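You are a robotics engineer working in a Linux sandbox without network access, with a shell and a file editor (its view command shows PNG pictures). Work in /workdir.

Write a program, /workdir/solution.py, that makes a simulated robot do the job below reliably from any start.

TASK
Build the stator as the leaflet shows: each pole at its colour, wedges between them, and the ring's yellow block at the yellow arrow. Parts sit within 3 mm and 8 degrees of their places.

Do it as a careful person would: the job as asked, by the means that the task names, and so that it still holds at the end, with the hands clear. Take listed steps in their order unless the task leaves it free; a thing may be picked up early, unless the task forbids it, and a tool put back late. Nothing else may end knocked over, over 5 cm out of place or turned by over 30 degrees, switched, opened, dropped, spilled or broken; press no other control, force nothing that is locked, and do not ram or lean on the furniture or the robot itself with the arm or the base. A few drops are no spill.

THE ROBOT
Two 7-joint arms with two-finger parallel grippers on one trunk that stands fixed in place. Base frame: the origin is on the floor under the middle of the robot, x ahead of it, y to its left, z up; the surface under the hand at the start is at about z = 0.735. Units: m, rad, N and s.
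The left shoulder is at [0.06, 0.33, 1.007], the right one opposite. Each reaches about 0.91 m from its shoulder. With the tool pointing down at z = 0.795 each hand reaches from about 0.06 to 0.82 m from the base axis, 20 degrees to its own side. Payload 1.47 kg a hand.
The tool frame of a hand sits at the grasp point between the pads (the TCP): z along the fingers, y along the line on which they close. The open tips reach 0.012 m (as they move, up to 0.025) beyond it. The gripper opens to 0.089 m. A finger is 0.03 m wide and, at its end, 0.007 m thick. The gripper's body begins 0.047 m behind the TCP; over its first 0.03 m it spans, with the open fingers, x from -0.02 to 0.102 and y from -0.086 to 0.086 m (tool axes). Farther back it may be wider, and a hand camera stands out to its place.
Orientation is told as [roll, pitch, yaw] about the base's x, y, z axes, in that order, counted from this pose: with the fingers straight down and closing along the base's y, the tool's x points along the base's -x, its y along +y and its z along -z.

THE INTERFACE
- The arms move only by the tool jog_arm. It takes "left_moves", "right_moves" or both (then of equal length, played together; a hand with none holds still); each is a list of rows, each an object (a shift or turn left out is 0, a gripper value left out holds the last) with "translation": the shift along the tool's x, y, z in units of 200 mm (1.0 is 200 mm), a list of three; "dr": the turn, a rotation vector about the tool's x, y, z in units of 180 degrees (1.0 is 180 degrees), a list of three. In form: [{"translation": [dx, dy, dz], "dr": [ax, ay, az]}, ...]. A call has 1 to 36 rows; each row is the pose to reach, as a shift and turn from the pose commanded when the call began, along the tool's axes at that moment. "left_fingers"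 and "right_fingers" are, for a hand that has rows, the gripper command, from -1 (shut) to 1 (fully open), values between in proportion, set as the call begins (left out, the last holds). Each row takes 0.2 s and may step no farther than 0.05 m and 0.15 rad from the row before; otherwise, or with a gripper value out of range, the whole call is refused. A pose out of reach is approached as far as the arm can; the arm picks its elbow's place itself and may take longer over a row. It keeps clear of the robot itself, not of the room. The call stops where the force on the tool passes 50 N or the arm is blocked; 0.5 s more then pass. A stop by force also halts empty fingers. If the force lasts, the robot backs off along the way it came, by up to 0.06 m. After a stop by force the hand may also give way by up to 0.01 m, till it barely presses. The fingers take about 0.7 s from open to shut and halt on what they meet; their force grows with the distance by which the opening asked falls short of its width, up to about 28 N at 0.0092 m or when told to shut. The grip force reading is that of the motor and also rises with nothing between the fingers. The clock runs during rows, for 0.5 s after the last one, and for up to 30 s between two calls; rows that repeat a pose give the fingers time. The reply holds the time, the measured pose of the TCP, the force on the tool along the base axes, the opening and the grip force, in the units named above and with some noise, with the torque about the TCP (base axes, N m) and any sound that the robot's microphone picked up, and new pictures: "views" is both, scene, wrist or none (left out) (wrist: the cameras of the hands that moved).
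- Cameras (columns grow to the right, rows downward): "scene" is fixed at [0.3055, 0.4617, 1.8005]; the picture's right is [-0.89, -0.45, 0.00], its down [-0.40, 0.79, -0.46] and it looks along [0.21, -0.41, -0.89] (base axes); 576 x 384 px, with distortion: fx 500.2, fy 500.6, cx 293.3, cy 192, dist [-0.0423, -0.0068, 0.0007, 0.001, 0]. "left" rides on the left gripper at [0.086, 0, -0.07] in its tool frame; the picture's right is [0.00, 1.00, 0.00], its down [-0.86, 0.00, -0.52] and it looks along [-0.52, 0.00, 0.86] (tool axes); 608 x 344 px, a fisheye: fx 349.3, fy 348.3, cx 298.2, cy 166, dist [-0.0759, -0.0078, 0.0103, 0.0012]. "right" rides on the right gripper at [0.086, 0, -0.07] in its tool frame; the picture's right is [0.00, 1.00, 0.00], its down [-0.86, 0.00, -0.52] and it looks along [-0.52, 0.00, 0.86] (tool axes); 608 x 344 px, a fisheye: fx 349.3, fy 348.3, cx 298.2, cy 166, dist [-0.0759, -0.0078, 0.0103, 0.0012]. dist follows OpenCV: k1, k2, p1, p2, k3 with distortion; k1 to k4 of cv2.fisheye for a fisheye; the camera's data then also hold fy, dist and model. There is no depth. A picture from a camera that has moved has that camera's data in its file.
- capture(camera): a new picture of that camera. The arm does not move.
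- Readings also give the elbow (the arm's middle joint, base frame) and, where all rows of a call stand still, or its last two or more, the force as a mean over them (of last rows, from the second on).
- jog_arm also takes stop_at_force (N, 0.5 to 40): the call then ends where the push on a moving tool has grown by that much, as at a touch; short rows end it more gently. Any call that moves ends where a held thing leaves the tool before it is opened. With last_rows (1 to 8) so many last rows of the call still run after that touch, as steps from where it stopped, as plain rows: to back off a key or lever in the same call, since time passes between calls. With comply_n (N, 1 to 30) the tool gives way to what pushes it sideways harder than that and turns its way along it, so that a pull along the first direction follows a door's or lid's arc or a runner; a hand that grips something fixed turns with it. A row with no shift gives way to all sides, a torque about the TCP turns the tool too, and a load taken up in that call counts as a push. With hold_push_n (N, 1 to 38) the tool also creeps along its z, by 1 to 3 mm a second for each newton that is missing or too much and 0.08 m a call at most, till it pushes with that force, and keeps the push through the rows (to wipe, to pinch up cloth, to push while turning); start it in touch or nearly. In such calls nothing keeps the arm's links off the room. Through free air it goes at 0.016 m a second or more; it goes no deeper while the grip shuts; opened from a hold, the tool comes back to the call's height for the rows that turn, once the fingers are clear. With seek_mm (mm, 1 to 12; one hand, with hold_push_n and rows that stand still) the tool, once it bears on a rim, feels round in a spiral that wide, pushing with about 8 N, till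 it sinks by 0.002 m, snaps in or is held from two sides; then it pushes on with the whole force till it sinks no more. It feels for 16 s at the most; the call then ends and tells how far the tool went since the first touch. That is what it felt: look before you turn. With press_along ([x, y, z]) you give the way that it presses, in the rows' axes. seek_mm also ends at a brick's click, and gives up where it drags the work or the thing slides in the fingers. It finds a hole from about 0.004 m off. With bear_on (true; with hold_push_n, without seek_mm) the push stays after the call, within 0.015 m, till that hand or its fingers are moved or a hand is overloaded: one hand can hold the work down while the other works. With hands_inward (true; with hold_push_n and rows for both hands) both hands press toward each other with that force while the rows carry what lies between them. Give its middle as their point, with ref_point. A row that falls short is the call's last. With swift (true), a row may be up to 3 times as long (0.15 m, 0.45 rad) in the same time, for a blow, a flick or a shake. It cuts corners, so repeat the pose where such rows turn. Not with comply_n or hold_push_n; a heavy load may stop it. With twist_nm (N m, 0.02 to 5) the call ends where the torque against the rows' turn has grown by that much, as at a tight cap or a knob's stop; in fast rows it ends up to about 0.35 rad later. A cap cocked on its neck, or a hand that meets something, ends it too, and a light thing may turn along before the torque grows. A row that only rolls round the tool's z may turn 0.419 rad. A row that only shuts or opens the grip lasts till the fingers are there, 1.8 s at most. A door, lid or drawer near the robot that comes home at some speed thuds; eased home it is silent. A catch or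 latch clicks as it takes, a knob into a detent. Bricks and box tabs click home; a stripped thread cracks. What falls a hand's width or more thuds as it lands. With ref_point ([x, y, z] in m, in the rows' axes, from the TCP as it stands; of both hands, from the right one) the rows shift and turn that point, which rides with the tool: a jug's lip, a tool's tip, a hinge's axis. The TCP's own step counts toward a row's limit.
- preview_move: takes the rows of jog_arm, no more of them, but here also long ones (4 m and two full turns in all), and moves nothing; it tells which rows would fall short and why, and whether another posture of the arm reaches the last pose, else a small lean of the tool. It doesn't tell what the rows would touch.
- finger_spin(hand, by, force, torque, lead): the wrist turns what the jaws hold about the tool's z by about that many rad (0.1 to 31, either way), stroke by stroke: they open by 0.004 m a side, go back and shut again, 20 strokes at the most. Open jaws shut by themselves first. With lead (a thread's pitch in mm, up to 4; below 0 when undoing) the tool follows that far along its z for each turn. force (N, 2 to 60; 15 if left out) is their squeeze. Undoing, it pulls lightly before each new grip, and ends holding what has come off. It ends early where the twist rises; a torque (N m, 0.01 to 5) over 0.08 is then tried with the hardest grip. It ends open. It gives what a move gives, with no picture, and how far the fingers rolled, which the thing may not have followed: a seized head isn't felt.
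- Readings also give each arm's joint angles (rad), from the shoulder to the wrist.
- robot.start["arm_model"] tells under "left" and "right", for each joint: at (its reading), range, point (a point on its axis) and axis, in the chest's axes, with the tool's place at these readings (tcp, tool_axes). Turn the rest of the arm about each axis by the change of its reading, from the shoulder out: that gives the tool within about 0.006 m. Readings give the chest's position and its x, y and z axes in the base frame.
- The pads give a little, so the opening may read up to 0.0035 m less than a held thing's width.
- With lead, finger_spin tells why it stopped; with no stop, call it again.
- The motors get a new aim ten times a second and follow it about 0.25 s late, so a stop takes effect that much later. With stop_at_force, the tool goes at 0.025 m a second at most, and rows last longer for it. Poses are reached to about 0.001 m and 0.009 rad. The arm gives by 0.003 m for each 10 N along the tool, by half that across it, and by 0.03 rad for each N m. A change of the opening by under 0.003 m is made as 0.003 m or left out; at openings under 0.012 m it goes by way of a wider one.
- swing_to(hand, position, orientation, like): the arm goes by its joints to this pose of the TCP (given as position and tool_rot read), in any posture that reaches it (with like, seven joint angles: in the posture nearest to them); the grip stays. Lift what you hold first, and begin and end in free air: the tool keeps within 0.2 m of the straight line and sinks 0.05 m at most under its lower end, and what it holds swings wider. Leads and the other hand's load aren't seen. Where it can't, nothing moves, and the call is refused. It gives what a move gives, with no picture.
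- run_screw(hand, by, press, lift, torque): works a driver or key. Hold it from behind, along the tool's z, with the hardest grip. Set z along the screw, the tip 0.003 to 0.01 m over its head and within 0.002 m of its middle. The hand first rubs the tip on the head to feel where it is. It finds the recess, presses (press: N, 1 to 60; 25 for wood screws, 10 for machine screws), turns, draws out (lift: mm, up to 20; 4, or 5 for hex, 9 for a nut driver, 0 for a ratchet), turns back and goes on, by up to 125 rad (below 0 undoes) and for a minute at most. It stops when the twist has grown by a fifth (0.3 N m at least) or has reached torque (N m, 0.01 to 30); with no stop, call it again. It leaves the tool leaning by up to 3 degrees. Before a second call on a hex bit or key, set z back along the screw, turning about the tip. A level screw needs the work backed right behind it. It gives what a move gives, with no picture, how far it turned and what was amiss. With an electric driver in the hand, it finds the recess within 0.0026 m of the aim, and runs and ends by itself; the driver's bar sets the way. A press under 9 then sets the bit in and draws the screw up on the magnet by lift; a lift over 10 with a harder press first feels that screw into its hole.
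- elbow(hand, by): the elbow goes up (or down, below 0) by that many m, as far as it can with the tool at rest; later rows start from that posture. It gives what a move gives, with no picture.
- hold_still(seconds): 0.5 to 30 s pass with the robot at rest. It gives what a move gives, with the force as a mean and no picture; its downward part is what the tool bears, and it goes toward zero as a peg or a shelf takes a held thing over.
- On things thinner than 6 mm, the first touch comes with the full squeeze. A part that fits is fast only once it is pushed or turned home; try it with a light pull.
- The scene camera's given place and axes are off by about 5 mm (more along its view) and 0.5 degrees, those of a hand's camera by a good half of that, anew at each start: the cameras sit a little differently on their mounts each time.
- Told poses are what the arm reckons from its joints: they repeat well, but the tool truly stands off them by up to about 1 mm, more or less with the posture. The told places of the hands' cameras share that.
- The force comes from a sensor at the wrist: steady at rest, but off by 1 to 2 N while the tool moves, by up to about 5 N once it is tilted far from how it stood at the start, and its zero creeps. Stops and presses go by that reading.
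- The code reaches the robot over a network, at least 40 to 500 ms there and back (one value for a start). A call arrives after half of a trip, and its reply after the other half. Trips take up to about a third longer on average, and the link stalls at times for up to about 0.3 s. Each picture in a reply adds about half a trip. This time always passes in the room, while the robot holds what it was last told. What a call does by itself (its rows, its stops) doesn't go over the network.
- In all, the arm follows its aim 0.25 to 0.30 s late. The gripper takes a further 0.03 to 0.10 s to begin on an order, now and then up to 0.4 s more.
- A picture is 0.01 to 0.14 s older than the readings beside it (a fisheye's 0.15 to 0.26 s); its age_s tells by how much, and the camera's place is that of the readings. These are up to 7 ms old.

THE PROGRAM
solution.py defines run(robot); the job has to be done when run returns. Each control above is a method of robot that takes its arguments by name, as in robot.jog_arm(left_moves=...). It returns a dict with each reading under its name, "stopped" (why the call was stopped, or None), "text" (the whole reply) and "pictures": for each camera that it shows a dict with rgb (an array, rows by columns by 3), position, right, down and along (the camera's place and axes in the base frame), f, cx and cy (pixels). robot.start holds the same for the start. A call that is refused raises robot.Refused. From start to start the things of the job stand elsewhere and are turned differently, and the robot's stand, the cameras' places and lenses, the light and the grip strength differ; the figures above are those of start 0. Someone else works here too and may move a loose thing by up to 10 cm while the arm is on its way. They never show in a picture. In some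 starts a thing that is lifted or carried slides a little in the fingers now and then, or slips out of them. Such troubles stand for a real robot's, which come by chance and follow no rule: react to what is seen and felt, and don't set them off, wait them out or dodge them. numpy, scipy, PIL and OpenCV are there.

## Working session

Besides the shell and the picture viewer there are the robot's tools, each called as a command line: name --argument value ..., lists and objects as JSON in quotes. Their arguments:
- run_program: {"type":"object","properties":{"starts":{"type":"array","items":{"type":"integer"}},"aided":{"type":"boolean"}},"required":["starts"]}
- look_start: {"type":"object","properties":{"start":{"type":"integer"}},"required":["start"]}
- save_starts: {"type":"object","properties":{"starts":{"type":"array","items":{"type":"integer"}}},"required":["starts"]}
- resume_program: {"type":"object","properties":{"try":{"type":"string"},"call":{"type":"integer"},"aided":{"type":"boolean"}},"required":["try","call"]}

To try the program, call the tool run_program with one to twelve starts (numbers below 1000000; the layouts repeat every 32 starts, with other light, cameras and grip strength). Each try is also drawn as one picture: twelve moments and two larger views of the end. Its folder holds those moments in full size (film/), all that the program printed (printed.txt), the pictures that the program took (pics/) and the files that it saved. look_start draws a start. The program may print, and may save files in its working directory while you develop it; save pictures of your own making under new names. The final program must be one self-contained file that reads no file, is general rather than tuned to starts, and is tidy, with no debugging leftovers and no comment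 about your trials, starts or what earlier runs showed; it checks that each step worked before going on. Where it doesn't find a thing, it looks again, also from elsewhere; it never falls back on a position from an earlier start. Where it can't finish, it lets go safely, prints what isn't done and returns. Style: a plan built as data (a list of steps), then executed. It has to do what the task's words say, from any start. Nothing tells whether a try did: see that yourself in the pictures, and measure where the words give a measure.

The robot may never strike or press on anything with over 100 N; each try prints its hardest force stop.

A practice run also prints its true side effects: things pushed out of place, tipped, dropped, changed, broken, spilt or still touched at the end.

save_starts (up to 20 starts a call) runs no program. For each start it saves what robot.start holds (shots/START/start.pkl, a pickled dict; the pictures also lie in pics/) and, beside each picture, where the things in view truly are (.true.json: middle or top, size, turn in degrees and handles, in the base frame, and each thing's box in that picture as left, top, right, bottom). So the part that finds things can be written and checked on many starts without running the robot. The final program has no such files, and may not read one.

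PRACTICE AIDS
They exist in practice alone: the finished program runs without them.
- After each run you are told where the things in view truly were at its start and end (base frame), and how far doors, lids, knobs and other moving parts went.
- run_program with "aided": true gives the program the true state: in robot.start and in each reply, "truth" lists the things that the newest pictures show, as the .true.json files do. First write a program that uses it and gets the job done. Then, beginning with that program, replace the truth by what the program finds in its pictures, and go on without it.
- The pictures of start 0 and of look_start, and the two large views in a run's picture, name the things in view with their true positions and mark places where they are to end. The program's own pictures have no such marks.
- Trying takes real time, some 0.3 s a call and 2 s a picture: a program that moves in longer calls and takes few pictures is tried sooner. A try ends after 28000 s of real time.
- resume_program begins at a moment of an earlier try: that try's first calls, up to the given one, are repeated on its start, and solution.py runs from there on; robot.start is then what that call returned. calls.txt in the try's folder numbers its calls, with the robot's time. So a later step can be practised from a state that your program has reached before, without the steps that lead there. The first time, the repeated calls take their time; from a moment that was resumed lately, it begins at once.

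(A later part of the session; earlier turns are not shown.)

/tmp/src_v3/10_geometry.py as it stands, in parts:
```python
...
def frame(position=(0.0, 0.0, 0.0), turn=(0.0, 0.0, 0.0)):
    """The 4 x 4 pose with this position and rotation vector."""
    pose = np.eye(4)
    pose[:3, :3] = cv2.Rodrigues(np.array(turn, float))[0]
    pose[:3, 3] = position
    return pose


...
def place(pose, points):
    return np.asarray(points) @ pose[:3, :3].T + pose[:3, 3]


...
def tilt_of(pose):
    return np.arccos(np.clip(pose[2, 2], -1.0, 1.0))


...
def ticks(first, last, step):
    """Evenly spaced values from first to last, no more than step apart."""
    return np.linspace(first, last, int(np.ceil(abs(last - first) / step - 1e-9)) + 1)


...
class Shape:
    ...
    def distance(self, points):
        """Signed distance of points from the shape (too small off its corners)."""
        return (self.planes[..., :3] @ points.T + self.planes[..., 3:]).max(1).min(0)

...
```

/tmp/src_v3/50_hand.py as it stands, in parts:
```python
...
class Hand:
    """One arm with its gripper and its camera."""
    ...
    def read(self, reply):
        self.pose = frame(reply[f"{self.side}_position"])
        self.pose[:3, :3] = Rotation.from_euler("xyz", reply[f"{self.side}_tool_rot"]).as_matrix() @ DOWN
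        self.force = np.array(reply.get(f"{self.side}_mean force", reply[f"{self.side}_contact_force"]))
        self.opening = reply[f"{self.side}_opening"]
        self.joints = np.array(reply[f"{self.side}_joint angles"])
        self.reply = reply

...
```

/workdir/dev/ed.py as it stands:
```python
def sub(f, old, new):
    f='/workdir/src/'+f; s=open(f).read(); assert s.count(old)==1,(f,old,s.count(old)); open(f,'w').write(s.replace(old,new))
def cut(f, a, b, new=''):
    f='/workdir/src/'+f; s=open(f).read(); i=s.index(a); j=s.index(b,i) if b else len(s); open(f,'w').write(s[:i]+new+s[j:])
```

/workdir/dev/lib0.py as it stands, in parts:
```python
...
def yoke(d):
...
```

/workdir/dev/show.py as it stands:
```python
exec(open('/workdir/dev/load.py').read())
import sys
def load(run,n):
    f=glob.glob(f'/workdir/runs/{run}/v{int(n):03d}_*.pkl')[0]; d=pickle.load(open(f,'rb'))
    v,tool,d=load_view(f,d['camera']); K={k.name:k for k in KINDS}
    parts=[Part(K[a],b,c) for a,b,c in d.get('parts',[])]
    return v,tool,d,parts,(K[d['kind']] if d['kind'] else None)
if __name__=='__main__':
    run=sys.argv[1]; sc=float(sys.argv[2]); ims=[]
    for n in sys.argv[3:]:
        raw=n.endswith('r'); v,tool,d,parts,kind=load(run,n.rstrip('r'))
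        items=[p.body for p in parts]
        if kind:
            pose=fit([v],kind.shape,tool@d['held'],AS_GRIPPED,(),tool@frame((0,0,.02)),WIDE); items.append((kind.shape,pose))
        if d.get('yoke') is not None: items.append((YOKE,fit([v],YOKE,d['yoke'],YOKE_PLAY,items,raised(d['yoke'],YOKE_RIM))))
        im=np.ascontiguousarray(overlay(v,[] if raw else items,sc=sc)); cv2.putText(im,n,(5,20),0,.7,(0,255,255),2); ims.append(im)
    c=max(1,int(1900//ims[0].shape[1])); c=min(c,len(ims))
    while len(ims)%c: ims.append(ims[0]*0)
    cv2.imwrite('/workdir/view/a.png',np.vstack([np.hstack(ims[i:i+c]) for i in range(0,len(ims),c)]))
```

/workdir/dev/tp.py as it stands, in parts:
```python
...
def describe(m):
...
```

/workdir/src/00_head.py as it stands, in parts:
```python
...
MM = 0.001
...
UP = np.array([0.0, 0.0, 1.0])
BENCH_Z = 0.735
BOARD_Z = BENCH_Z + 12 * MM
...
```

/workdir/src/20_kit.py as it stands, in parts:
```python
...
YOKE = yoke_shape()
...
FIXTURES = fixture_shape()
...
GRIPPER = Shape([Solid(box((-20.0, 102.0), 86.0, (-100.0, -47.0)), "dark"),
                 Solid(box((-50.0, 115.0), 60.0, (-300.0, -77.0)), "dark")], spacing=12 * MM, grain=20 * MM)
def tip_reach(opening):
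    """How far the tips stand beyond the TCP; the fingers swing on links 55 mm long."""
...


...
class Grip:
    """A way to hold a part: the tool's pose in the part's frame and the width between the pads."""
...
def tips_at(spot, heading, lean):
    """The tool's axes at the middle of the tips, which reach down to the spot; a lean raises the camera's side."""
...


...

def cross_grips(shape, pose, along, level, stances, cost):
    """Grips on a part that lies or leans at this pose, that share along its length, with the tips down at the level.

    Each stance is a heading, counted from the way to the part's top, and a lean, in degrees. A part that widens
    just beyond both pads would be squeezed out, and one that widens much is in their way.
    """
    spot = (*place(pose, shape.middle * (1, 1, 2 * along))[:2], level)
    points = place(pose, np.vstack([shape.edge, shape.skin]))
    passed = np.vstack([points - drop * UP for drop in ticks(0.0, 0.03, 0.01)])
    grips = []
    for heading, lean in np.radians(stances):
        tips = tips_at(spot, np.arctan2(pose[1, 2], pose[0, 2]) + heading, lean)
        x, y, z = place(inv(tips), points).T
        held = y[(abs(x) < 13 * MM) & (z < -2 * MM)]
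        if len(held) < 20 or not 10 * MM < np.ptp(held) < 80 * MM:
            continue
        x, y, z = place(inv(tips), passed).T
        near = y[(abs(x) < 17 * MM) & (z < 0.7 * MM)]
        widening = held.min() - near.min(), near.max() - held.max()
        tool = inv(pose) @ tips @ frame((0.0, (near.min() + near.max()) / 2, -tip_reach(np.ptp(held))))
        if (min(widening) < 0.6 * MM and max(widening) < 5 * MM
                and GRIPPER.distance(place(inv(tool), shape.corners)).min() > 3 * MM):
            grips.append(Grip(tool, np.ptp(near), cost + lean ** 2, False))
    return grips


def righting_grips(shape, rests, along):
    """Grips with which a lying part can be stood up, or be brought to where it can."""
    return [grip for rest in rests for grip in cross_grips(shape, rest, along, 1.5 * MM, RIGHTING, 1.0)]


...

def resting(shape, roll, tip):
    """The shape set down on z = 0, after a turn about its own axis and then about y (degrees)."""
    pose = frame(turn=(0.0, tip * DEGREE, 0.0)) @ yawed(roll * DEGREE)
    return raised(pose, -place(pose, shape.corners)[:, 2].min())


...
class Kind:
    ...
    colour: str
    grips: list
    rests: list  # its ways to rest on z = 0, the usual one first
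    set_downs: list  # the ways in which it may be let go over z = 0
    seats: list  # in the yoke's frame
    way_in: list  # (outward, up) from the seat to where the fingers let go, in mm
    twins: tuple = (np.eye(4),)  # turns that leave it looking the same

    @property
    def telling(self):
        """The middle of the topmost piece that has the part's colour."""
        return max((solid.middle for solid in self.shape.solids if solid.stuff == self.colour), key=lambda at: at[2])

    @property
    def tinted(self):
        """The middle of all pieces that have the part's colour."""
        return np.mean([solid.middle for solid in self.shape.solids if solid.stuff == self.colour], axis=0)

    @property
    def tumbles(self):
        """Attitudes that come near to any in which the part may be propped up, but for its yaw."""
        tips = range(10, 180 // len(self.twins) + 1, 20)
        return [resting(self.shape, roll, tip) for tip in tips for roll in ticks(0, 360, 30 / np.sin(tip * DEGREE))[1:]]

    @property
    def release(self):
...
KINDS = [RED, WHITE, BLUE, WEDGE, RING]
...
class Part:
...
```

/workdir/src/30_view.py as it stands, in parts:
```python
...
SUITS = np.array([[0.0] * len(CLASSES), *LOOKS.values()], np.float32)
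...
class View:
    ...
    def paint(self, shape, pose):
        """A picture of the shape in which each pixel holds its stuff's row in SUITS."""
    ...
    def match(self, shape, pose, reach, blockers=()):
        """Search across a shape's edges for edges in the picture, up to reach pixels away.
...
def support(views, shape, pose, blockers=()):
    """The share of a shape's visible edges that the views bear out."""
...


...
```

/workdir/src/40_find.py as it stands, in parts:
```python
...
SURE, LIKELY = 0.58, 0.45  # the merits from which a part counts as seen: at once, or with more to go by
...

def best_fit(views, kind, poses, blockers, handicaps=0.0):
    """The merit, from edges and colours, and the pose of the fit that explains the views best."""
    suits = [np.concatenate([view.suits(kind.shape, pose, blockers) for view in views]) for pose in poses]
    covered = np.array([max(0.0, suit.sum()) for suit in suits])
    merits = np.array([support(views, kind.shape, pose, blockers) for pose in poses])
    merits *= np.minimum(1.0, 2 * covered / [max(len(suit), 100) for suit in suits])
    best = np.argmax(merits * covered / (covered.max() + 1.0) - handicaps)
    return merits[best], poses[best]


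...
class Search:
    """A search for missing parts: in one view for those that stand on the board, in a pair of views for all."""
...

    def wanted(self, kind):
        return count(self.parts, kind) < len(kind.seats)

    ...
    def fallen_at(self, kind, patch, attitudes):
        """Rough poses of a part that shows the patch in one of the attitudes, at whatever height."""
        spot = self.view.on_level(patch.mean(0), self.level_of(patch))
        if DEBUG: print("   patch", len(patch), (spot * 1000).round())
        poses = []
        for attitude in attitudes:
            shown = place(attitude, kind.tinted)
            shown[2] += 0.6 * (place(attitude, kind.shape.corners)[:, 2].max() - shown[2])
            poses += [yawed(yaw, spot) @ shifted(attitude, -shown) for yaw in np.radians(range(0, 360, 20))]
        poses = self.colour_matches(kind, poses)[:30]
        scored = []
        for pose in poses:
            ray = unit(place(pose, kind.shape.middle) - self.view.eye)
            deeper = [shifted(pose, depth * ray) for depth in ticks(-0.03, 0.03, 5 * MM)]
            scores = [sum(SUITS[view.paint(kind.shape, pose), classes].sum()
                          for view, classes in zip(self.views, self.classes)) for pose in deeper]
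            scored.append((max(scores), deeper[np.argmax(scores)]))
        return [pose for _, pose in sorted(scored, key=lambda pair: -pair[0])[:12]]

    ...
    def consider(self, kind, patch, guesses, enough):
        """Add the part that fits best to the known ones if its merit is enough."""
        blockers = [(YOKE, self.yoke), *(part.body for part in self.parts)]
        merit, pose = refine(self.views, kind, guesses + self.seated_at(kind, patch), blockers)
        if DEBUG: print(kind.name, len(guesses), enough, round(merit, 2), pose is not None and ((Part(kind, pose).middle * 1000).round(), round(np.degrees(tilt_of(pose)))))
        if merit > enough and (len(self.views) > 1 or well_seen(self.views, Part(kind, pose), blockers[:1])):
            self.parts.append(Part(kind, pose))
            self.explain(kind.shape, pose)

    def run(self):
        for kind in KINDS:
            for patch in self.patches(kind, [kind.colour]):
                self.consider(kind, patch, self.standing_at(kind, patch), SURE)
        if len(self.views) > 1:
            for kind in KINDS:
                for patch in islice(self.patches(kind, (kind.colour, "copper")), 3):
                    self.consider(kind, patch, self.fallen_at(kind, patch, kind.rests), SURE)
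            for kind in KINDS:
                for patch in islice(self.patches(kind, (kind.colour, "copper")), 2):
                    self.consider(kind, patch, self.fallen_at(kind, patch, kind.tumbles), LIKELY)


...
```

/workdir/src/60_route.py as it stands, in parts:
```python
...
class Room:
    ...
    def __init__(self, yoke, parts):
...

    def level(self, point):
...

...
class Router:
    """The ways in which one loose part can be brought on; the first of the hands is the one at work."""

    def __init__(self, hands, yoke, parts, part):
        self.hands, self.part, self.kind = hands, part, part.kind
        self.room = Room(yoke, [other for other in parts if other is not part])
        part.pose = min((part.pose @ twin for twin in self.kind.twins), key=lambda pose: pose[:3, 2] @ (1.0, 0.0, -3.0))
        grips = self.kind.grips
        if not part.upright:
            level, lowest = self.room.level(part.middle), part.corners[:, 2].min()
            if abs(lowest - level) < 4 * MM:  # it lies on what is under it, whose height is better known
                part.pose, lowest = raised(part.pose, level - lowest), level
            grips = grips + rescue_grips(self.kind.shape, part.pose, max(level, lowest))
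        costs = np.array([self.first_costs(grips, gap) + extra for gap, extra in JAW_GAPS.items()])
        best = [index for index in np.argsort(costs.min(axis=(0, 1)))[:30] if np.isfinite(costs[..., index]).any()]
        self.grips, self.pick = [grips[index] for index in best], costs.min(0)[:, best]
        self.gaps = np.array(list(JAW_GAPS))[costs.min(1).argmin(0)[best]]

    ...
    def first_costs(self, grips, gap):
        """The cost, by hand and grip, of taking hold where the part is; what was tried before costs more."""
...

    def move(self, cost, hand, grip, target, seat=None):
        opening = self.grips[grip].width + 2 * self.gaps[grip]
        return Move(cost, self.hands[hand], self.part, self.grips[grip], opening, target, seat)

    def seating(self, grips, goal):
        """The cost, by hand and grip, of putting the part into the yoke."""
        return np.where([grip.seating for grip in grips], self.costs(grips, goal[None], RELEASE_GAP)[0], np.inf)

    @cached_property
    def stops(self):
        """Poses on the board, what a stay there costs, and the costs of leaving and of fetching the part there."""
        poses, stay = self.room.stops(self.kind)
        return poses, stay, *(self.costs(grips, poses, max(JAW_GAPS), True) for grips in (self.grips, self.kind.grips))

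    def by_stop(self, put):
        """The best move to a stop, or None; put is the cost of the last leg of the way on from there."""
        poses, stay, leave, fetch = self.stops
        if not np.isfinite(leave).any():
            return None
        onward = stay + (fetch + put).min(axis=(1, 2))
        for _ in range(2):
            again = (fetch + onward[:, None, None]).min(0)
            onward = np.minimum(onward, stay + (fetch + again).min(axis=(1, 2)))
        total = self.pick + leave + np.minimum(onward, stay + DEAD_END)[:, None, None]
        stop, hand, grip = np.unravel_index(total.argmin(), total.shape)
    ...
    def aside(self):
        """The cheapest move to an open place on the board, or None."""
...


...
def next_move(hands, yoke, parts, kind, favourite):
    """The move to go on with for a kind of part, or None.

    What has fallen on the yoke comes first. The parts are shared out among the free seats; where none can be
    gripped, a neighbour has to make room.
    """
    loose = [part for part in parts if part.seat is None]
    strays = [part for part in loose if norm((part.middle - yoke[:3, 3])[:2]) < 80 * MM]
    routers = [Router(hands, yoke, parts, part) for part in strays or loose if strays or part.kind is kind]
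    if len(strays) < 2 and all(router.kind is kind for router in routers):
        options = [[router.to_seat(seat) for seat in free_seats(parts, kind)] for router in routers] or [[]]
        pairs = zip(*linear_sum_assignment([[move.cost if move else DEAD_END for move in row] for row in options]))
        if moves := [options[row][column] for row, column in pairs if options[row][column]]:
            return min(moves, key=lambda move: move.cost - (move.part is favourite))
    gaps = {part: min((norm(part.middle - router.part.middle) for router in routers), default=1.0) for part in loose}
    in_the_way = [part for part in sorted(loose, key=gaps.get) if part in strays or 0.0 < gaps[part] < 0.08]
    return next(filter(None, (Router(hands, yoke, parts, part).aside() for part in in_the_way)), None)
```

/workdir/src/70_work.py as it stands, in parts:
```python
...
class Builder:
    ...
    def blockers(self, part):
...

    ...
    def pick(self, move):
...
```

View /workdir/view/a.png

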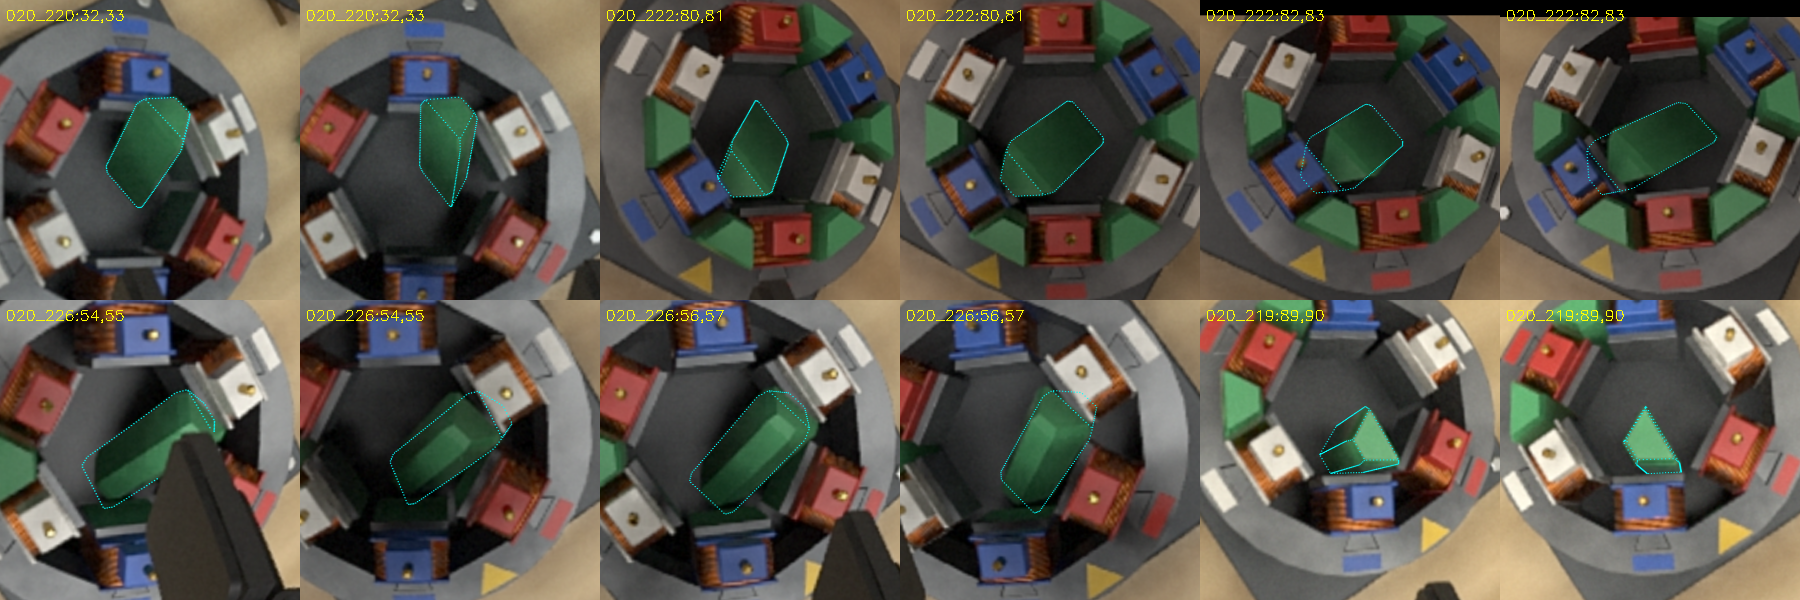

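```bash
cd /workdir; export OMP_NUM_THREADS=1; cp -r src /tmp/src_v4; cat dev/load.py; cat dev/lg.sh; python3 - <<'P'
import glob,re
out=[]
for f in sorted(glob.glob('/workdir/runs/0[12][0-9]_start*/log.txt')):
    L=open(f).read().split('\n'); vs=[]; seen=set()
    for l in L:
        m=re.match(r'\s+\[v(\d+)\]',l)
        if m: vs.append(int(m[1]))
        if l.startswith('  stock 2'):
            for k,p,t in re.findall(r"\('([a-z ]+)', (\[[-\d, ]+\]), (\d+)\)",l):
                p=eval(p); key=(k,round(p[0]/25),round(p[1]/25))
                if 12<int(t)<168 and not 84<int(t)<96 and key not in seen:
                    seen.add(key); out.append((f.split('/')[3].replace('start',''),vs[-2],vs[-1],k,p,t))
for o in out: print(*o)
P
```

```text
import glob,pickle,time
def LOG(*a): pass
for f in sorted(glob.glob('/workdir/src/*.py')): exec(compile(open(f).read(),f,'exec'))
def truth_parts(truth):
    parts=[];yoke=None
    for t in truth:
        n=t['name']
        if 'yoke' in n: yoke=yawed(np.radians(t['yaw']+90),(t['centre'][0],t['centre'][1],BOARD_Z)); continue
        k=[k for k in KINDS if (k.name.split()[0] in n and 'pole' in n and 'pole' in k.name) or (k.name==n.split()[-1])]
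        if k:
            parts.append(Part(k[0],yawed(np.radians(t['yaw']+90),(t['centre'][0],t['centre'][1],t['foot_top_z'][0]))))
    return yoke,parts
def overlay(v,items,sc=2,gm=0.8):
    im=cv2.resize((255*(v.rgb/255).clip(0,1)**gm).astype(np.uint8),None,fx=sc,fy=sc,interpolation=cv2.INTER_CUBIC)
    for k,(sh,T) in enumerate(items):
        i=sh.edges_shown(place(inv(T),v.eye)); P=place(T,sh.edge[i]); P=P[v.open_to(P,items[:k]+items[k+1:])]
        for u in v.project(P): cv2.circle(im,tuple(np.round(((u+.5)*sc-.5)*16).astype(int)),10,(0,255,255),-1,cv2.LINE_AA,4)
    return im[:,:,::-1]
def reply_pose(d,side):
    p=frame(d[side+'_position']); p[:3,:3]=Rotation.from_euler('xyz',d[side+'_tool_rot']).as_matrix()@DOWN; return p
def told(picture):
    left,_,right=np.linalg.svd(np.array([picture["right"], picture["down"], picture["along"]], float).T)
    T=frame(picture['position']); T[:3,:3]=left@right; return T
def load_view(f,camera=None):
    d=pickle.load(open(f,'rb')); side=f[:-4].split('_')[-1]; tool=reply_pose(d,side); pic=d['pictures'][side]
    return View(pic,told(pic) if camera is None else tool@camera,[(FINGER,p) for p in finger_poses(tool,d[side+'_opening'])]),tool,d
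PAL=np.array([(0,0,255),(0,110,230),(255,60,0),(0,200,0),(0,255,255),(255,255,255),(90,90,90),(50,80,100),(130,180,210),(60,60,60),(0,0,0)],np.uint8)
def merit(v,kind,pose,bl=()): return best_fit([v],kind,[pose],bl)[0]
def start_truth(s):
    import json
    things={}
    for f in glob.glob(f'/workdir/shots/{s%32}/pics/*.true.json'):
        for t in json.load(open(f))['things']: things[t['name'],tuple(t['centre'])]=t
    return truth_parts(things.values())
#!/bin/bash
# lg.sh run : compact log
python3 - "$@" <<'P'
import sys,re
out='';skip=('held moved','heard')
for l in open(f'/workdir/runs/{sys.argv[1]}/log.txt'):
    l=l.rstrip()
    if any(k in l for k in skip) and len(sys.argv)<3: continue
    m=re.match(r'  \[v(\d+)\]',l)
    if m: out+=f' v{int(m[1])}'; continue
    l=re.sub(r'\s+',' ',l).strip().replace('[ ','[').replace(' ]',']')
    l=re.sub(r'spare .*','',l); l=re.sub(r'stopped: stopped in row (\d+) .*left the tool.*',r'SLIP(row \1)',l)
    if l.startswith('gripped'): l=re.sub(r' \[.*','',l)
    if l.startswith('down'): l=re.sub(r'\] \[.*?\] F','] F',l)
    if l.startswith('check'): l=re.sub(r'\] \[.*?\]',']',l)
    out+=('\n' if l[:2] in('==','!!') else ' | ')+l[:200]
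print(out)
P
012_4 10 11 red pole [681, -53, 778] 84
012_5 48 49 wedge [612, -85, 789] 22
012_6 58 59 blue pole [650, -36, 775] 81
012_6 60 61 blue pole [674, -82, 840] 118
012_7 23 24 red pole [822, 269, 781] 51
012_7 86 87 wedge [648, -64, 759] 83
012_9 25 26 red pole [612, 145, 845] 45
014_10 81 82 wedge [514, -158, 764] 75
014_10 157 158 ring [589, -122, 785] 34
014_12 18 19 red pole [640, 124, 765] 100
014_12 84 85 wedge [682, -223, 762] 83
014_23 26 27 blue pole [639, 86, 767] 76
014_23 66 67 wedge [818, -140, 756] 83
014_23 84 85 ring [632, -215, 772] 147
014_5 39 40 blue pole [579, 96, 758] 106
014_8 11 12 red pole [554, 91, 771] 72
014_8 21 22 red pole [569, 107, 768] 82
014_8 45 46 white pole [606, 104, 784] 57
014_8 63 64 blue pole [613, 44, 858] 22
014_9 50 51 wedge [675, 59, 820] 72
014_9 75 76 ring [678, -26, 783] 31
015_11 69 70 ring [610, 2, 789] 41
015_14 70 71 blue pole [606, 13, 795] 33
015_6 60 61 wedge [672, -69, 792] 30
015_8 20 21 white pole [668, 108, 767] 83
015_8 92 93 wedge [662, -135, 765] 104
020_215 27 28 white pole [686, -6, 786] 27
020_215 46 47 wedge [608, -189, 778] 33
020_215 95 96 ring [660, -221, 786] 34
020_220 32 33 wedge [658, -70, 791] 27
020_220 44 45 wedge [527, -336, 733] 38
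020_220 54 55 wedge [528, -338, 730] 38
020_221 33 34 blue pole [734, -84, 817] 60
020_222 80 81 wedge [694, -49, 788] 41
020_224 31 32 white pole [617, 49, 798] 30
020_226 54 55 wedge [584, -61, 766] 61
020_226 56 57 wedge [589, -61, 769] 54
```

```bash
cd /workdir; export OMP_NUM_THREADS=1; cat > dev/tr.py <<'P'
# tr.py [cases] : regression of the stereo search on fallen parts
exec(open('/workdir/dev/show.py').read().split("if __name__")[0])
from multiprocessing import Pool
CASES="""012_5:48,49 012_6:60,61 012_7:23,24 012_9:25,26 014_10:81,82 014_10:157,158 014_23:26,27 014_8:11,12 014_8:45,46 014_8:63,64 014_9:50,51 014_9:75,76 015_11:69,70 015_14:70,71 015_6:60,61 020_215:27,28 020_215:46,47 020_215:95,96 020_220:32,33 020_220:34,35 020_220:44,45 020_220:46,47 020_220:50,51 020_221:33,34 020_222:80,81 020_222:82,83 020_222:84,85 020_222:86,87 020_224:31,32 020_226:54,55 020_226:56,57 020_226:60,61 020_226:62,63""".split()
def one(a):
    run,ns=a.split(':'); run=f'{run.split("_")[0]}_start{run.split("_")[1]}'; L=[load(run,n) for n in ns.split(',')]
    views=[l[0] for l in L]; yoke=L[0][2]['yoke']
    parts=[p for p in L[0][3] if p.seat is not None or (tilt_of(p.pose)<0.1 and norm((p.middle-yoke[:3,3])[:2])>0.1 and abs(p.pose[2,3]-BOARD_Z)<0.012)]
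    n=len(parts); t=time.time(); Search(views,yoke,parts).run(); out=[]
    for p in parts[n:]:
        if p.upright and abs(p.pose[2,3]-BOARD_Z)<0.004: continue
        bl=[(YOKE,yoke)]+[q.body for q in parts if q is not p]
        pen=max(-s.distance(place(inv(w),p.corners)).min() for s,w in bl+[(FIXTURES,yoke)])
        out.append(f"{p.kind.name} {(p.middle*1000).round().astype(int).tolist()} {np.degrees(tilt_of(p.pose)):.0f} m{best_fit(views,p.kind,[p.pose],bl)[0]:.2f} pen{pen*1000:.0f}")
    return f"{a} {'; '.join(out)} t{time.time()-t:.0f}"
with Pool(2) as pool:
    for r in pool.imap(one,sys.argv[1:] or CASES): print(r,flush=True)
P
timeout 570 python3 dev/tr.py 2>&1 | tee /tmp/tr_old.txt
```

```text
012_5:48,49  t0
012_6:60,61 blue pole [656, -54, 841] 1 m0.73 pen-0 t9
012_7:23,24 red pole [822, 268, 765] 57 m0.69 pen4 t15
012_9:25,26 red pole [694, 125, 798] 0 m0.63 pen8 t2
014_10:81,82 wedge [514, -158, 764] 76 m0.70 pen0; wedge [537, -120, 747] 66 m0.53 pen5 t11
014_10:157,158 ring [589, -122, 785] 34 m0.78 pen1 t25
014_23:26,27 blue pole [642, 85, 764] 90 m0.68 pen1 t4
014_8:11,12 red pole [554, 91, 771] 72 m0.67 pen4 t7
014_8:45,46 white pole [605, 98, 786] 19 m0.59 pen2 t6
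014_8:63,64 blue pole [613, 44, 858] 22 m0.66 pen-2 t33
014_9:50,51 wedge [675, 59, 820] 72 m0.80 pen-0 t5
014_9:75,76 ring [678, -26, 783] 30 m0.68 pen1 t70
015_11:69,70 ring [610, 2, 789] 41 m0.74 pen2 t32
015_14:70,71 blue pole [606, 13, 795] 33 m0.61 pen1 t4
015_6:60,61 wedge [677, -57, 791] 0 m0.70 pen1 t1
020_215:27,28 white pole [686, -6, 786] 27 m0.63 pen0 t63
020_215:46,47 wedge [608, -189, 778] 33 m0.80 pen0 t9
020_215:95,96 ring [660, -221, 786] 34 m0.69 pen1 t36
020_220:32,33 wedge [658, -70, 791] 27 m0.73 pen-0 t12
020_220:34,35 wedge [659, -70, 792] 27 m0.71 pen-1 t12
020_220:44,45 wedge [670, -68, 783] 9 m0.61 pen5; wedge [527, -336, 733] 38 m0.57 pen2 t9
020_220:46,47 wedge [654, -73, 807] 90 m0.60 pen0 t5
020_220:50,51 wedge [652, -63, 775] 16 m0.53 pen6 t13
020_221:33,34 blue pole [734, -84, 817] 60 m0.66 pen-0 t22
020_222:80,81 wedge [694, -49, 788] 41 m0.84 pen1 t14
020_222:82,83 wedge [688, -46, 792] 51 m0.53 pen6 t21
020_222:84,85 wedge [690, -46, 790] 50 m0.62 pen5 t22
020_222:86,87 wedge [694, -51, 789] 43 m0.83 pen0 t9
020_224:31,32 white pole [617, 49, 798] 30 m0.67 pen-0 t31
020_226:54,55 wedge [584, -61, 766] 61 m0.61 pen4 t11
020_226:56,57 wedge [589, -61, 769] 54 m0.55 pen6 t14
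020_226:60,61 wedge [589, -59, 784] 54 m0.61 pen3 t10
020_226:62,63 wedge [589, -54, 786] 42 m0.73 pen4 t4
```

```bash
cd /workdir; export OMP_NUM_THREADS=1; python3 - <<'P'
exec(open('/workdir/dev/ed.py').read())
sub('20_kit.py','''    @property
    def telling(self):
        """The middle of the topmost piece that has the part's colour."""
        return max((solid.middle for solid in self.shape.solids if solid.stuff == self.colour), key=lambda at: at[2])

    @property
    def tinted(self):
        """The middle of all pieces that have the part's colour."""
        return np.mean([solid.middle for solid in self.shape.solids if solid.stuff == self.colour], axis=0)
''','''    @cached_property
    def tinted(self):
        """The corners of the pieces that have the part's colour; the last piece is the topmost."""
        return np.array([solid.corners for solid in self.shape.solids if solid.stuff == self.colour])

    @property
    def telling(self):
        return self.tinted[-1].mean(0)
''')
sub('40_find.py','shown = place(attitude, kind.tinted)','shown = place(attitude, kind.tinted).mean(axis=(0, 1))')
sub('40_find.py','''def best_fit(views''','''def credence(kind, pose, blockers, play=2 * MM):
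    """From 1 for a pose that is clear of the (shape, pose) blockers, but for the play, to 0 for one deep in them."""
    corners = place(pose, np.vstack(kind.tinted))
    depth = max([play, *(-shape.distance(place(inv(where), corners)).min() for shape, where in blockers)])
    return max(0.0, 1.0 - (depth - play) / (10 * MM))


def best_fit(views''')
sub('40_find.py','''    merits = np.array([support(views, kind.shape, pose, blockers) for pose in poses])''','''    merits = np.array([support(views, kind.shape, pose, blockers) * credence(kind, pose, blockers) for pose in poses])''')
sub('40_find.py','''            scores = [sum(SUITS[view.paint(kind.shape, pose), classes].sum()
                          for view, classes in zip(self.views, self.classes)) for pose in deeper]
''','''            scores = [sum(SUITS[view.paint(kind.shape, pose), classes].sum()
                          for view, classes in zip(self.views, self.classes))
                      * credence(kind, pose, self.blockers(), 3 * MM) for pose in deeper]
''')
sub('40_find.py','''    def wanted(self, kind):''','''    def blockers(self):
        return [(YOKE, self.yoke), *(part.body for part in self.parts)]

    def wanted(self, kind):''')
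sub('40_find.py','''        blockers = [(YOKE, self.yoke), *(part.body for part in self.parts)]
        merit, pose''','''        blockers = self.blockers()
        merit, pose''')
P
timeout 570 python3 dev/tr.py 2>&1 > /tmp/tr_new.txt; cat /tmp/tr_new.txt
```

```text
012_5:48,49  t0
012_6:60,61 blue pole [656, -54, 841] 1 m0.73 pen-0 t10
012_7:23,24 red pole [822, 268, 765] 57 m0.69 pen4 t18
012_9:25,26 red pole [694, 125, 798] 0 m0.63 pen8 t2
014_10:81,82 wedge [514, -158, 764] 76 m0.70 pen0; wedge [538, -119, 745] 68 m0.54 pen5 t11
014_10:157,158 ring [589, -122, 785] 34 m0.78 pen1 t26
014_23:26,27 blue pole [642, 85, 764] 90 m0.68 pen1 t5
014_8:11,12 red pole [554, 91, 771] 72 m0.67 pen4 t8
014_8:45,46 white pole [605, 98, 786] 19 m0.59 pen2 t6
014_8:63,64 blue pole [613, 44, 858] 22 m0.66 pen-2 t30
014_9:50,51 wedge [675, 59, 820] 72 m0.80 pen-0 t5
014_9:75,76 ring [678, -26, 783] 30 m0.68 pen1 t60
015_11:69,70 ring [610, 2, 789] 41 m0.74 pen2 t29
015_14:70,71 blue pole [606, 13, 795] 33 m0.61 pen1 t32
015_6:60,61 wedge [677, -57, 791] 0 m0.70 pen1 t1
020_215:27,28 white pole [686, -6, 786] 27 m0.63 pen0 t62
020_215:46,47 wedge [608, -189, 778] 33 m0.80 pen0 t11
020_215:95,96 ring [660, -221, 786] 34 m0.69 pen1 t33
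020_220:32,33 wedge [658, -70, 791] 27 m0.73 pen-0 t15
020_220:34,35 wedge [659, -70, 792] 27 m0.71 pen-1 t15
020_220:44,45 wedge [658, -73, 794] 25 m0.72 pen-1; wedge [527, -336, 733] 38 m0.57 pen2 t18
020_220:46,47 wedge [654, -73, 807] 90 m0.60 pen0 t7
020_220:50,51 wedge [658, -69, 791] 27 m0.71 pen0 t21
020_221:33,34 blue pole [734, -84, 817] 60 m0.66 pen-0 t27
020_222:80,81 wedge [694, -49, 788] 41 m0.84 pen1 t19
020_222:82,83 wedge [692, -49, 792] 40 m0.68 pen-0 t12
020_222:84,85 wedge [694, -50, 788] 41 m0.82 pen0 t12
020_222:86,87 wedge [694, -51, 789] 43 m0.83 pen0 t9
020_224:31,32 white pole [617, 49, 798] 30 m0.67 pen-0 t35
020_226:54,55 wedge [589, -55, 784] 86 m0.46 pen1 t13
020_226:56,57 wedge [590, -57, 789] 43 m0.82 pen0 t13
020_226:60,61 wedge [590, -57, 790] 44 m0.83 pen1 t12
020_226:62,63 wedge [589, -57, 789] 43 m0.79 pen1 t10
```

```bash
cd /workdir; export OMP_NUM_THREADS=1; python3 - <<'P'
exec(open('/workdir/dev/ed.py').read())
sub('40_find.py','''    """From 1 for a pose that is clear of the (shape, pose) blockers, but for the play, to 0 for one deep in them."""
    corners = place(pose, np.vstack(kind.tinted))
    depth = max([play, *(-shape.distance(place(inv(where), corners)).min() for shape, where in blockers)])
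    return max(0.0, 1.0 - (depth - play) / (10 * MM))
''','''    """From 1 for a pose that is clear of the bench and the blockers, but for the play, to 0 for one deep in them."""
    corners = place(pose, np.vstack(kind.tinted))
    gaps = [corners[:, 2] - BENCH_Z, *(shape.distance(place(inv(where), corners)) for shape, where in blockers)]
    return np.clip(1.0 + (np.min(gaps) + play) / (10 * MM), 0.0, 1.0)
''')
sub('40_find.py','''                    self.consider(kind, patch, self.fallen_at(kind, patch, kind.rests), SURE)
''','''                    self.consider(kind, patch, self.fallen_at(kind, patch, kind.rests), SURE + 0.06)
''')
sub('40_find.py','''                    self.consider(kind, patch, self.fallen_at(kind, patch, kind.tumbles), LIKELY)
''','''                    guesses = self.fallen_at(kind, patch, kind.rests)[:6] + self.fallen_at(kind, patch, kind.tumbles)
                    self.consider(kind, patch, guesses, LIKELY)
''')
P
timeout 570 python3 dev/tr.py 2>&1 > /tmp/tr_new2.txt; diff <(sed 's/ t[0-9]*$//' /tmp/tr_new.txt) <(sed 's/ t[0-9]*$//' /tmp/tr_new2.txt)
```

```text
5c5
< 014_10:81,82 wedge [514, -158, 764] 76 m0.70 pen0; wedge [538, -119, 745] 68 m0.54 pen5
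---
> 014_10:81,82 wedge [514, -158, 764] 76 m0.70 pen0
21c21
< 020_220:44,45 wedge [658, -73, 794] 25 m0.72 pen-1; wedge [527, -336, 733] 38 m0.57 pen2
---
> 020_220:44,45 wedge [658, -73, 794] 25 m0.72 pen-1
```

```bash
cd /workdir; export OMP_NUM_THREADS=1; python3 - <<'P'
exec(open('/workdir/dev/ed.py').read())
cut('20_kit.py','def cross_grips(','def righting_grips','''def grips_from(shape, pose, offers):
    """The sound grips among (tips, cost) offers for a part at this pose, each centred on what is between the pads.

    A part that widens just beyond both pads would be squeezed out, and one that widens much is in their way.
    """
    points = place(pose, np.vstack([shape.edge, shape.skin]))
    passed = np.vstack([points - drop * UP for drop in ticks(0.0, 0.03, 0.01)])
    grips = []
    for tips, cost in offers:
        x, y, z = place(inv(tips), points).T
        held = y[(abs(x) < 13 * MM) & (z < -2 * MM)]
        if len(held) < 20 or not 10 * MM < np.ptp(held) < 80 * MM:
            continue
        x, y, z = place(inv(tips), passed).T
        near = y[(abs(x) < 17 * MM) & (z < 0.7 * MM)]
        widening = held.min() - near.min(), near.max() - held.max()
        tool = inv(pose) @ tips @ frame((0.0, (near.min() + near.max()) / 2, -tip_reach(np.ptp(held))))
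        if (min(widening) < 0.6 * MM and max(widening) < 5 * MM
                and GRIPPER.distance(place(inv(tool), shape.corners)).min() > 3 * MM):
            grips.append(Grip(tool, np.ptp(near), cost, False))
    return grips


def cross_grips(shape, pose, along, level, stances, cost):
    """Grips on a part that lies or leans at this pose, that share along its length, with the tips down at the level.

    Each stance is a heading, counted from the way to the part's top, and a lean, in degrees.
    """
    spot = (*place(pose, shape.middle * (1, 1, 2 * along))[:2], level)
    ahead = np.arctan2(pose[1, 2], pose[0, 2])
    return grips_from(shape, pose, [(tips_at(spot, ahead + heading, lean), cost + lean ** 2)
                                    for heading, lean in np.radians(stances)])


''')
sub('20_kit.py','''def resting(shape''','''def scattered_grips(shape, pose):
    """Grips from all sides on a part that is hemmed in; the deeper and the more squarely across it, the better."""
    chance, points, offers = np.random.default_rng(0), place(pose, shape.skin), []
    for spot in chance.choice(points, 8000) + chance.normal(0.0, 7 * MM, (8000, 3)) * (1, 1, 0):
        lean = chance.normal(0.0, 0.17, 3) * (1, 1, 0)
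        tips = frame(spot, lean) @ tips_at((0.0, 0.0, 0.0), chance.uniform(0.0, 2 * np.pi), 0.0)
        x, _, z = place(inv(tips), points).T
        depth = -z[abs(x) < 10 * MM].min(initial=0.0)
        if depth > 6 * MM:
            offers.append((tips, 50 * MM / depth + 15 * (tips[:3, 1] @ pose[:3, 2]) ** 2))
    return grips_from(shape, pose, offers)


def resting(shape''')
sub('60_route.py','''    def __init__(self, hands, yoke, parts, part):
        self.hands, self.part''','''    def __init__(self, hands, yoke, parts, part, last_resort=False):
        self.hands, self.part''')
sub('60_route.py','''        costs = np.array([self.first_costs(grips, gap)''','''        if last_resort:
            grips = grips + scattered_grips(*part.body)
        costs = np.array([self.first_costs(grips, gap)''')
sub('60_route.py','''    return next(filter(None, (Router(hands, yoke, parts, part).aside() for part in in_the_way)), None)''','''    cases = [*((part, False) for part in in_the_way), *((router.part, True) for router in routers)]
    return next(filter(None, (Router(hands, yoke, parts, *case).aside() for case in cases)), None)''')
P
cat > dev/tb.py <<'P'
# tb.py run:n,m : grips for the stray found in that pair
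exec(open('/workdir/dev/tp.py').read().split("if __name__=='__main__':\n  for")[0])
import os
for a in sys.argv[1:]:
    run,n=a.split(':'); s=int(run.split('_')[1]); run=f'{run.split("_")[0]}_start{s}'
    class R: start=pickle.load(open(f'/workdir/shots/{s%32}/start.pkl','rb'))
    v,tool,d,parts,kind=load(run,n.split(',')[0]); yoke=d['yoke']; cache=f'/tmp/tb_{a}.pkl'
    parts=[p for p in parts if p.seat is not None or norm((p.middle-yoke[:3,3])[:2])>0.1]
    K={k.name:k for k in KINDS}
    if os.path.exists(cache): parts=[Part(K[x],y,z) for x,y,z in pickle.load(open(cache,'rb'))]
    else:
        Search([load(run,k)[0] for k in n.split(',')],yoke,parts).run(); pickle.dump([(p.kind.name,p.pose,p.seat) for p in parts],open(cache,'wb'))
    hands=[Hand(R,x,parts) for x in('left','right')]
    p=[p for p in parts if p.seat is None and norm((p.middle-yoke[:3,3])[:2])<0.08][0]
    print('--',a,p.kind.name,((p.middle-yoke[:3,3])*1000).round(),round(np.degrees(tilt_of(p.pose))),'yoke',(yoke[:2,3]*1000).round())
    t=time.time(); r=Router(hands,yoke,parts,p,True); print('n',len(r.grips),'t',round(time.time()-t,1))
    for g,c,gap in list(zip(r.grips,r.pick.T,r.gaps))[:6]:
        T=p.pose@g.tool; tips=place(T,(0,0,tip_reach(g.width)))
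        print('  cost',c.round(1),'own',round(g.cost,1),'w',round(g.width*1000,1),'gap',gap*1000,'z',T[:3,2].round(2),'y.axis',round(T[:3,1]@p.pose[:3,2],2),'tips',((tips-yoke[:3,3])*1000).round(),'in part',(place(inv(p.pose),tips)*1000).round())
    m=r.aside(); print('  ',m and describe(m))
P
python3 dev/tb.py 020_220:32,33 020_222:80,81 020_226:56,57 020_219:89,90
```

```text
-- 020_220:32,33 wedge [  6. -21.  44.] 27 yoke [652. -50.]
n 0 t 9.0
   None
-- 020_222:80,81 wedge [-8.  0. 40.] 41 yoke [702. -50.]
n 2 t 7.6
  cost [10.6  6.4] own 4.8 w 29.9 gap 3.5 z [ 0.17 -0.06 -0.98] y.axis -0.1 tips [ 2. -1. 48.] in part [12.  2. 31.]
  cost [ inf 11.8] own 4.7 w 29.0 gap 2.0 z [ 0.13 -0.15 -0.98] y.axis 0.05 tips [-2.  1. 54.] in part [13.  3. 39.]
   wedge right seat None cost 17.2 grip 4.8 w 29.9 gap 3.5 at [694. -49. 788.] z-row [0.66 0.   0.75] lean 10 -> [ 592. -262.  748.] [0. 0. 1.] lean -31
-- 020_226:56,57 wedge [-13.  -7.  41.] 43 yoke [603. -50.]
n 0 t 7.1
   None
-- 020_219:89,90 wedge [-18.  10.  44.] 0 yoke [602. -50.]
n 30 t 11.3
  cost [2.1 3.1] own 1.7 w 19.1 gap 3.5 z [ 0.12 -0.06 -0.99] y.axis 0.03 tips [-5.  5. 49.] in part [ 4. 13. 37.]
  cost [2.2 3.1] own 1.8 w 16.1 gap 3.5 z [ 0.18  0.02 -0.98] y.axis -0.02 tips [ 2.  9. 50.] in part [-0. 20. 38.]
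  cost [2.8 3.8] own 2.3 w 18.8 gap 3.5 z [ 0.05 -0.14 -0.99] y.axis 0.14 tips [ 1.  6. 52.] in part [ 3. 19. 40.]
  cost [2.9 3.7] own 2.3 w 17.5 gap 3.5 z [-0.07 -0.07 -1.  ] y.axis 0.08 tips [-3.  7. 53.] in part [ 2. 15. 41.]
  cost [2.9 3.7] own 2.2 w 17.7 gap 3.5 z [-0.08 -0.07 -0.99] y.axis 0.09 tips [-2.  7. 52.] in part [ 2. 16. 40.]
  cost [3.  3.9] own 1.8 w 16.8 gap 3.5 z [ 0.04 -0.05 -1.  ] y.axis -0.05 tips [ 3.  8. 48.] in part [ 1. 21. 37.]
   wedge left seat None cost 9.8 grip 1.7 w 19.1 gap 3.5 at [584. -40. 791.] z-row [-0.01  0.    1.  ] lean 8 -> [536. 205. 747.] [0. 0. 1.] lean 8
```

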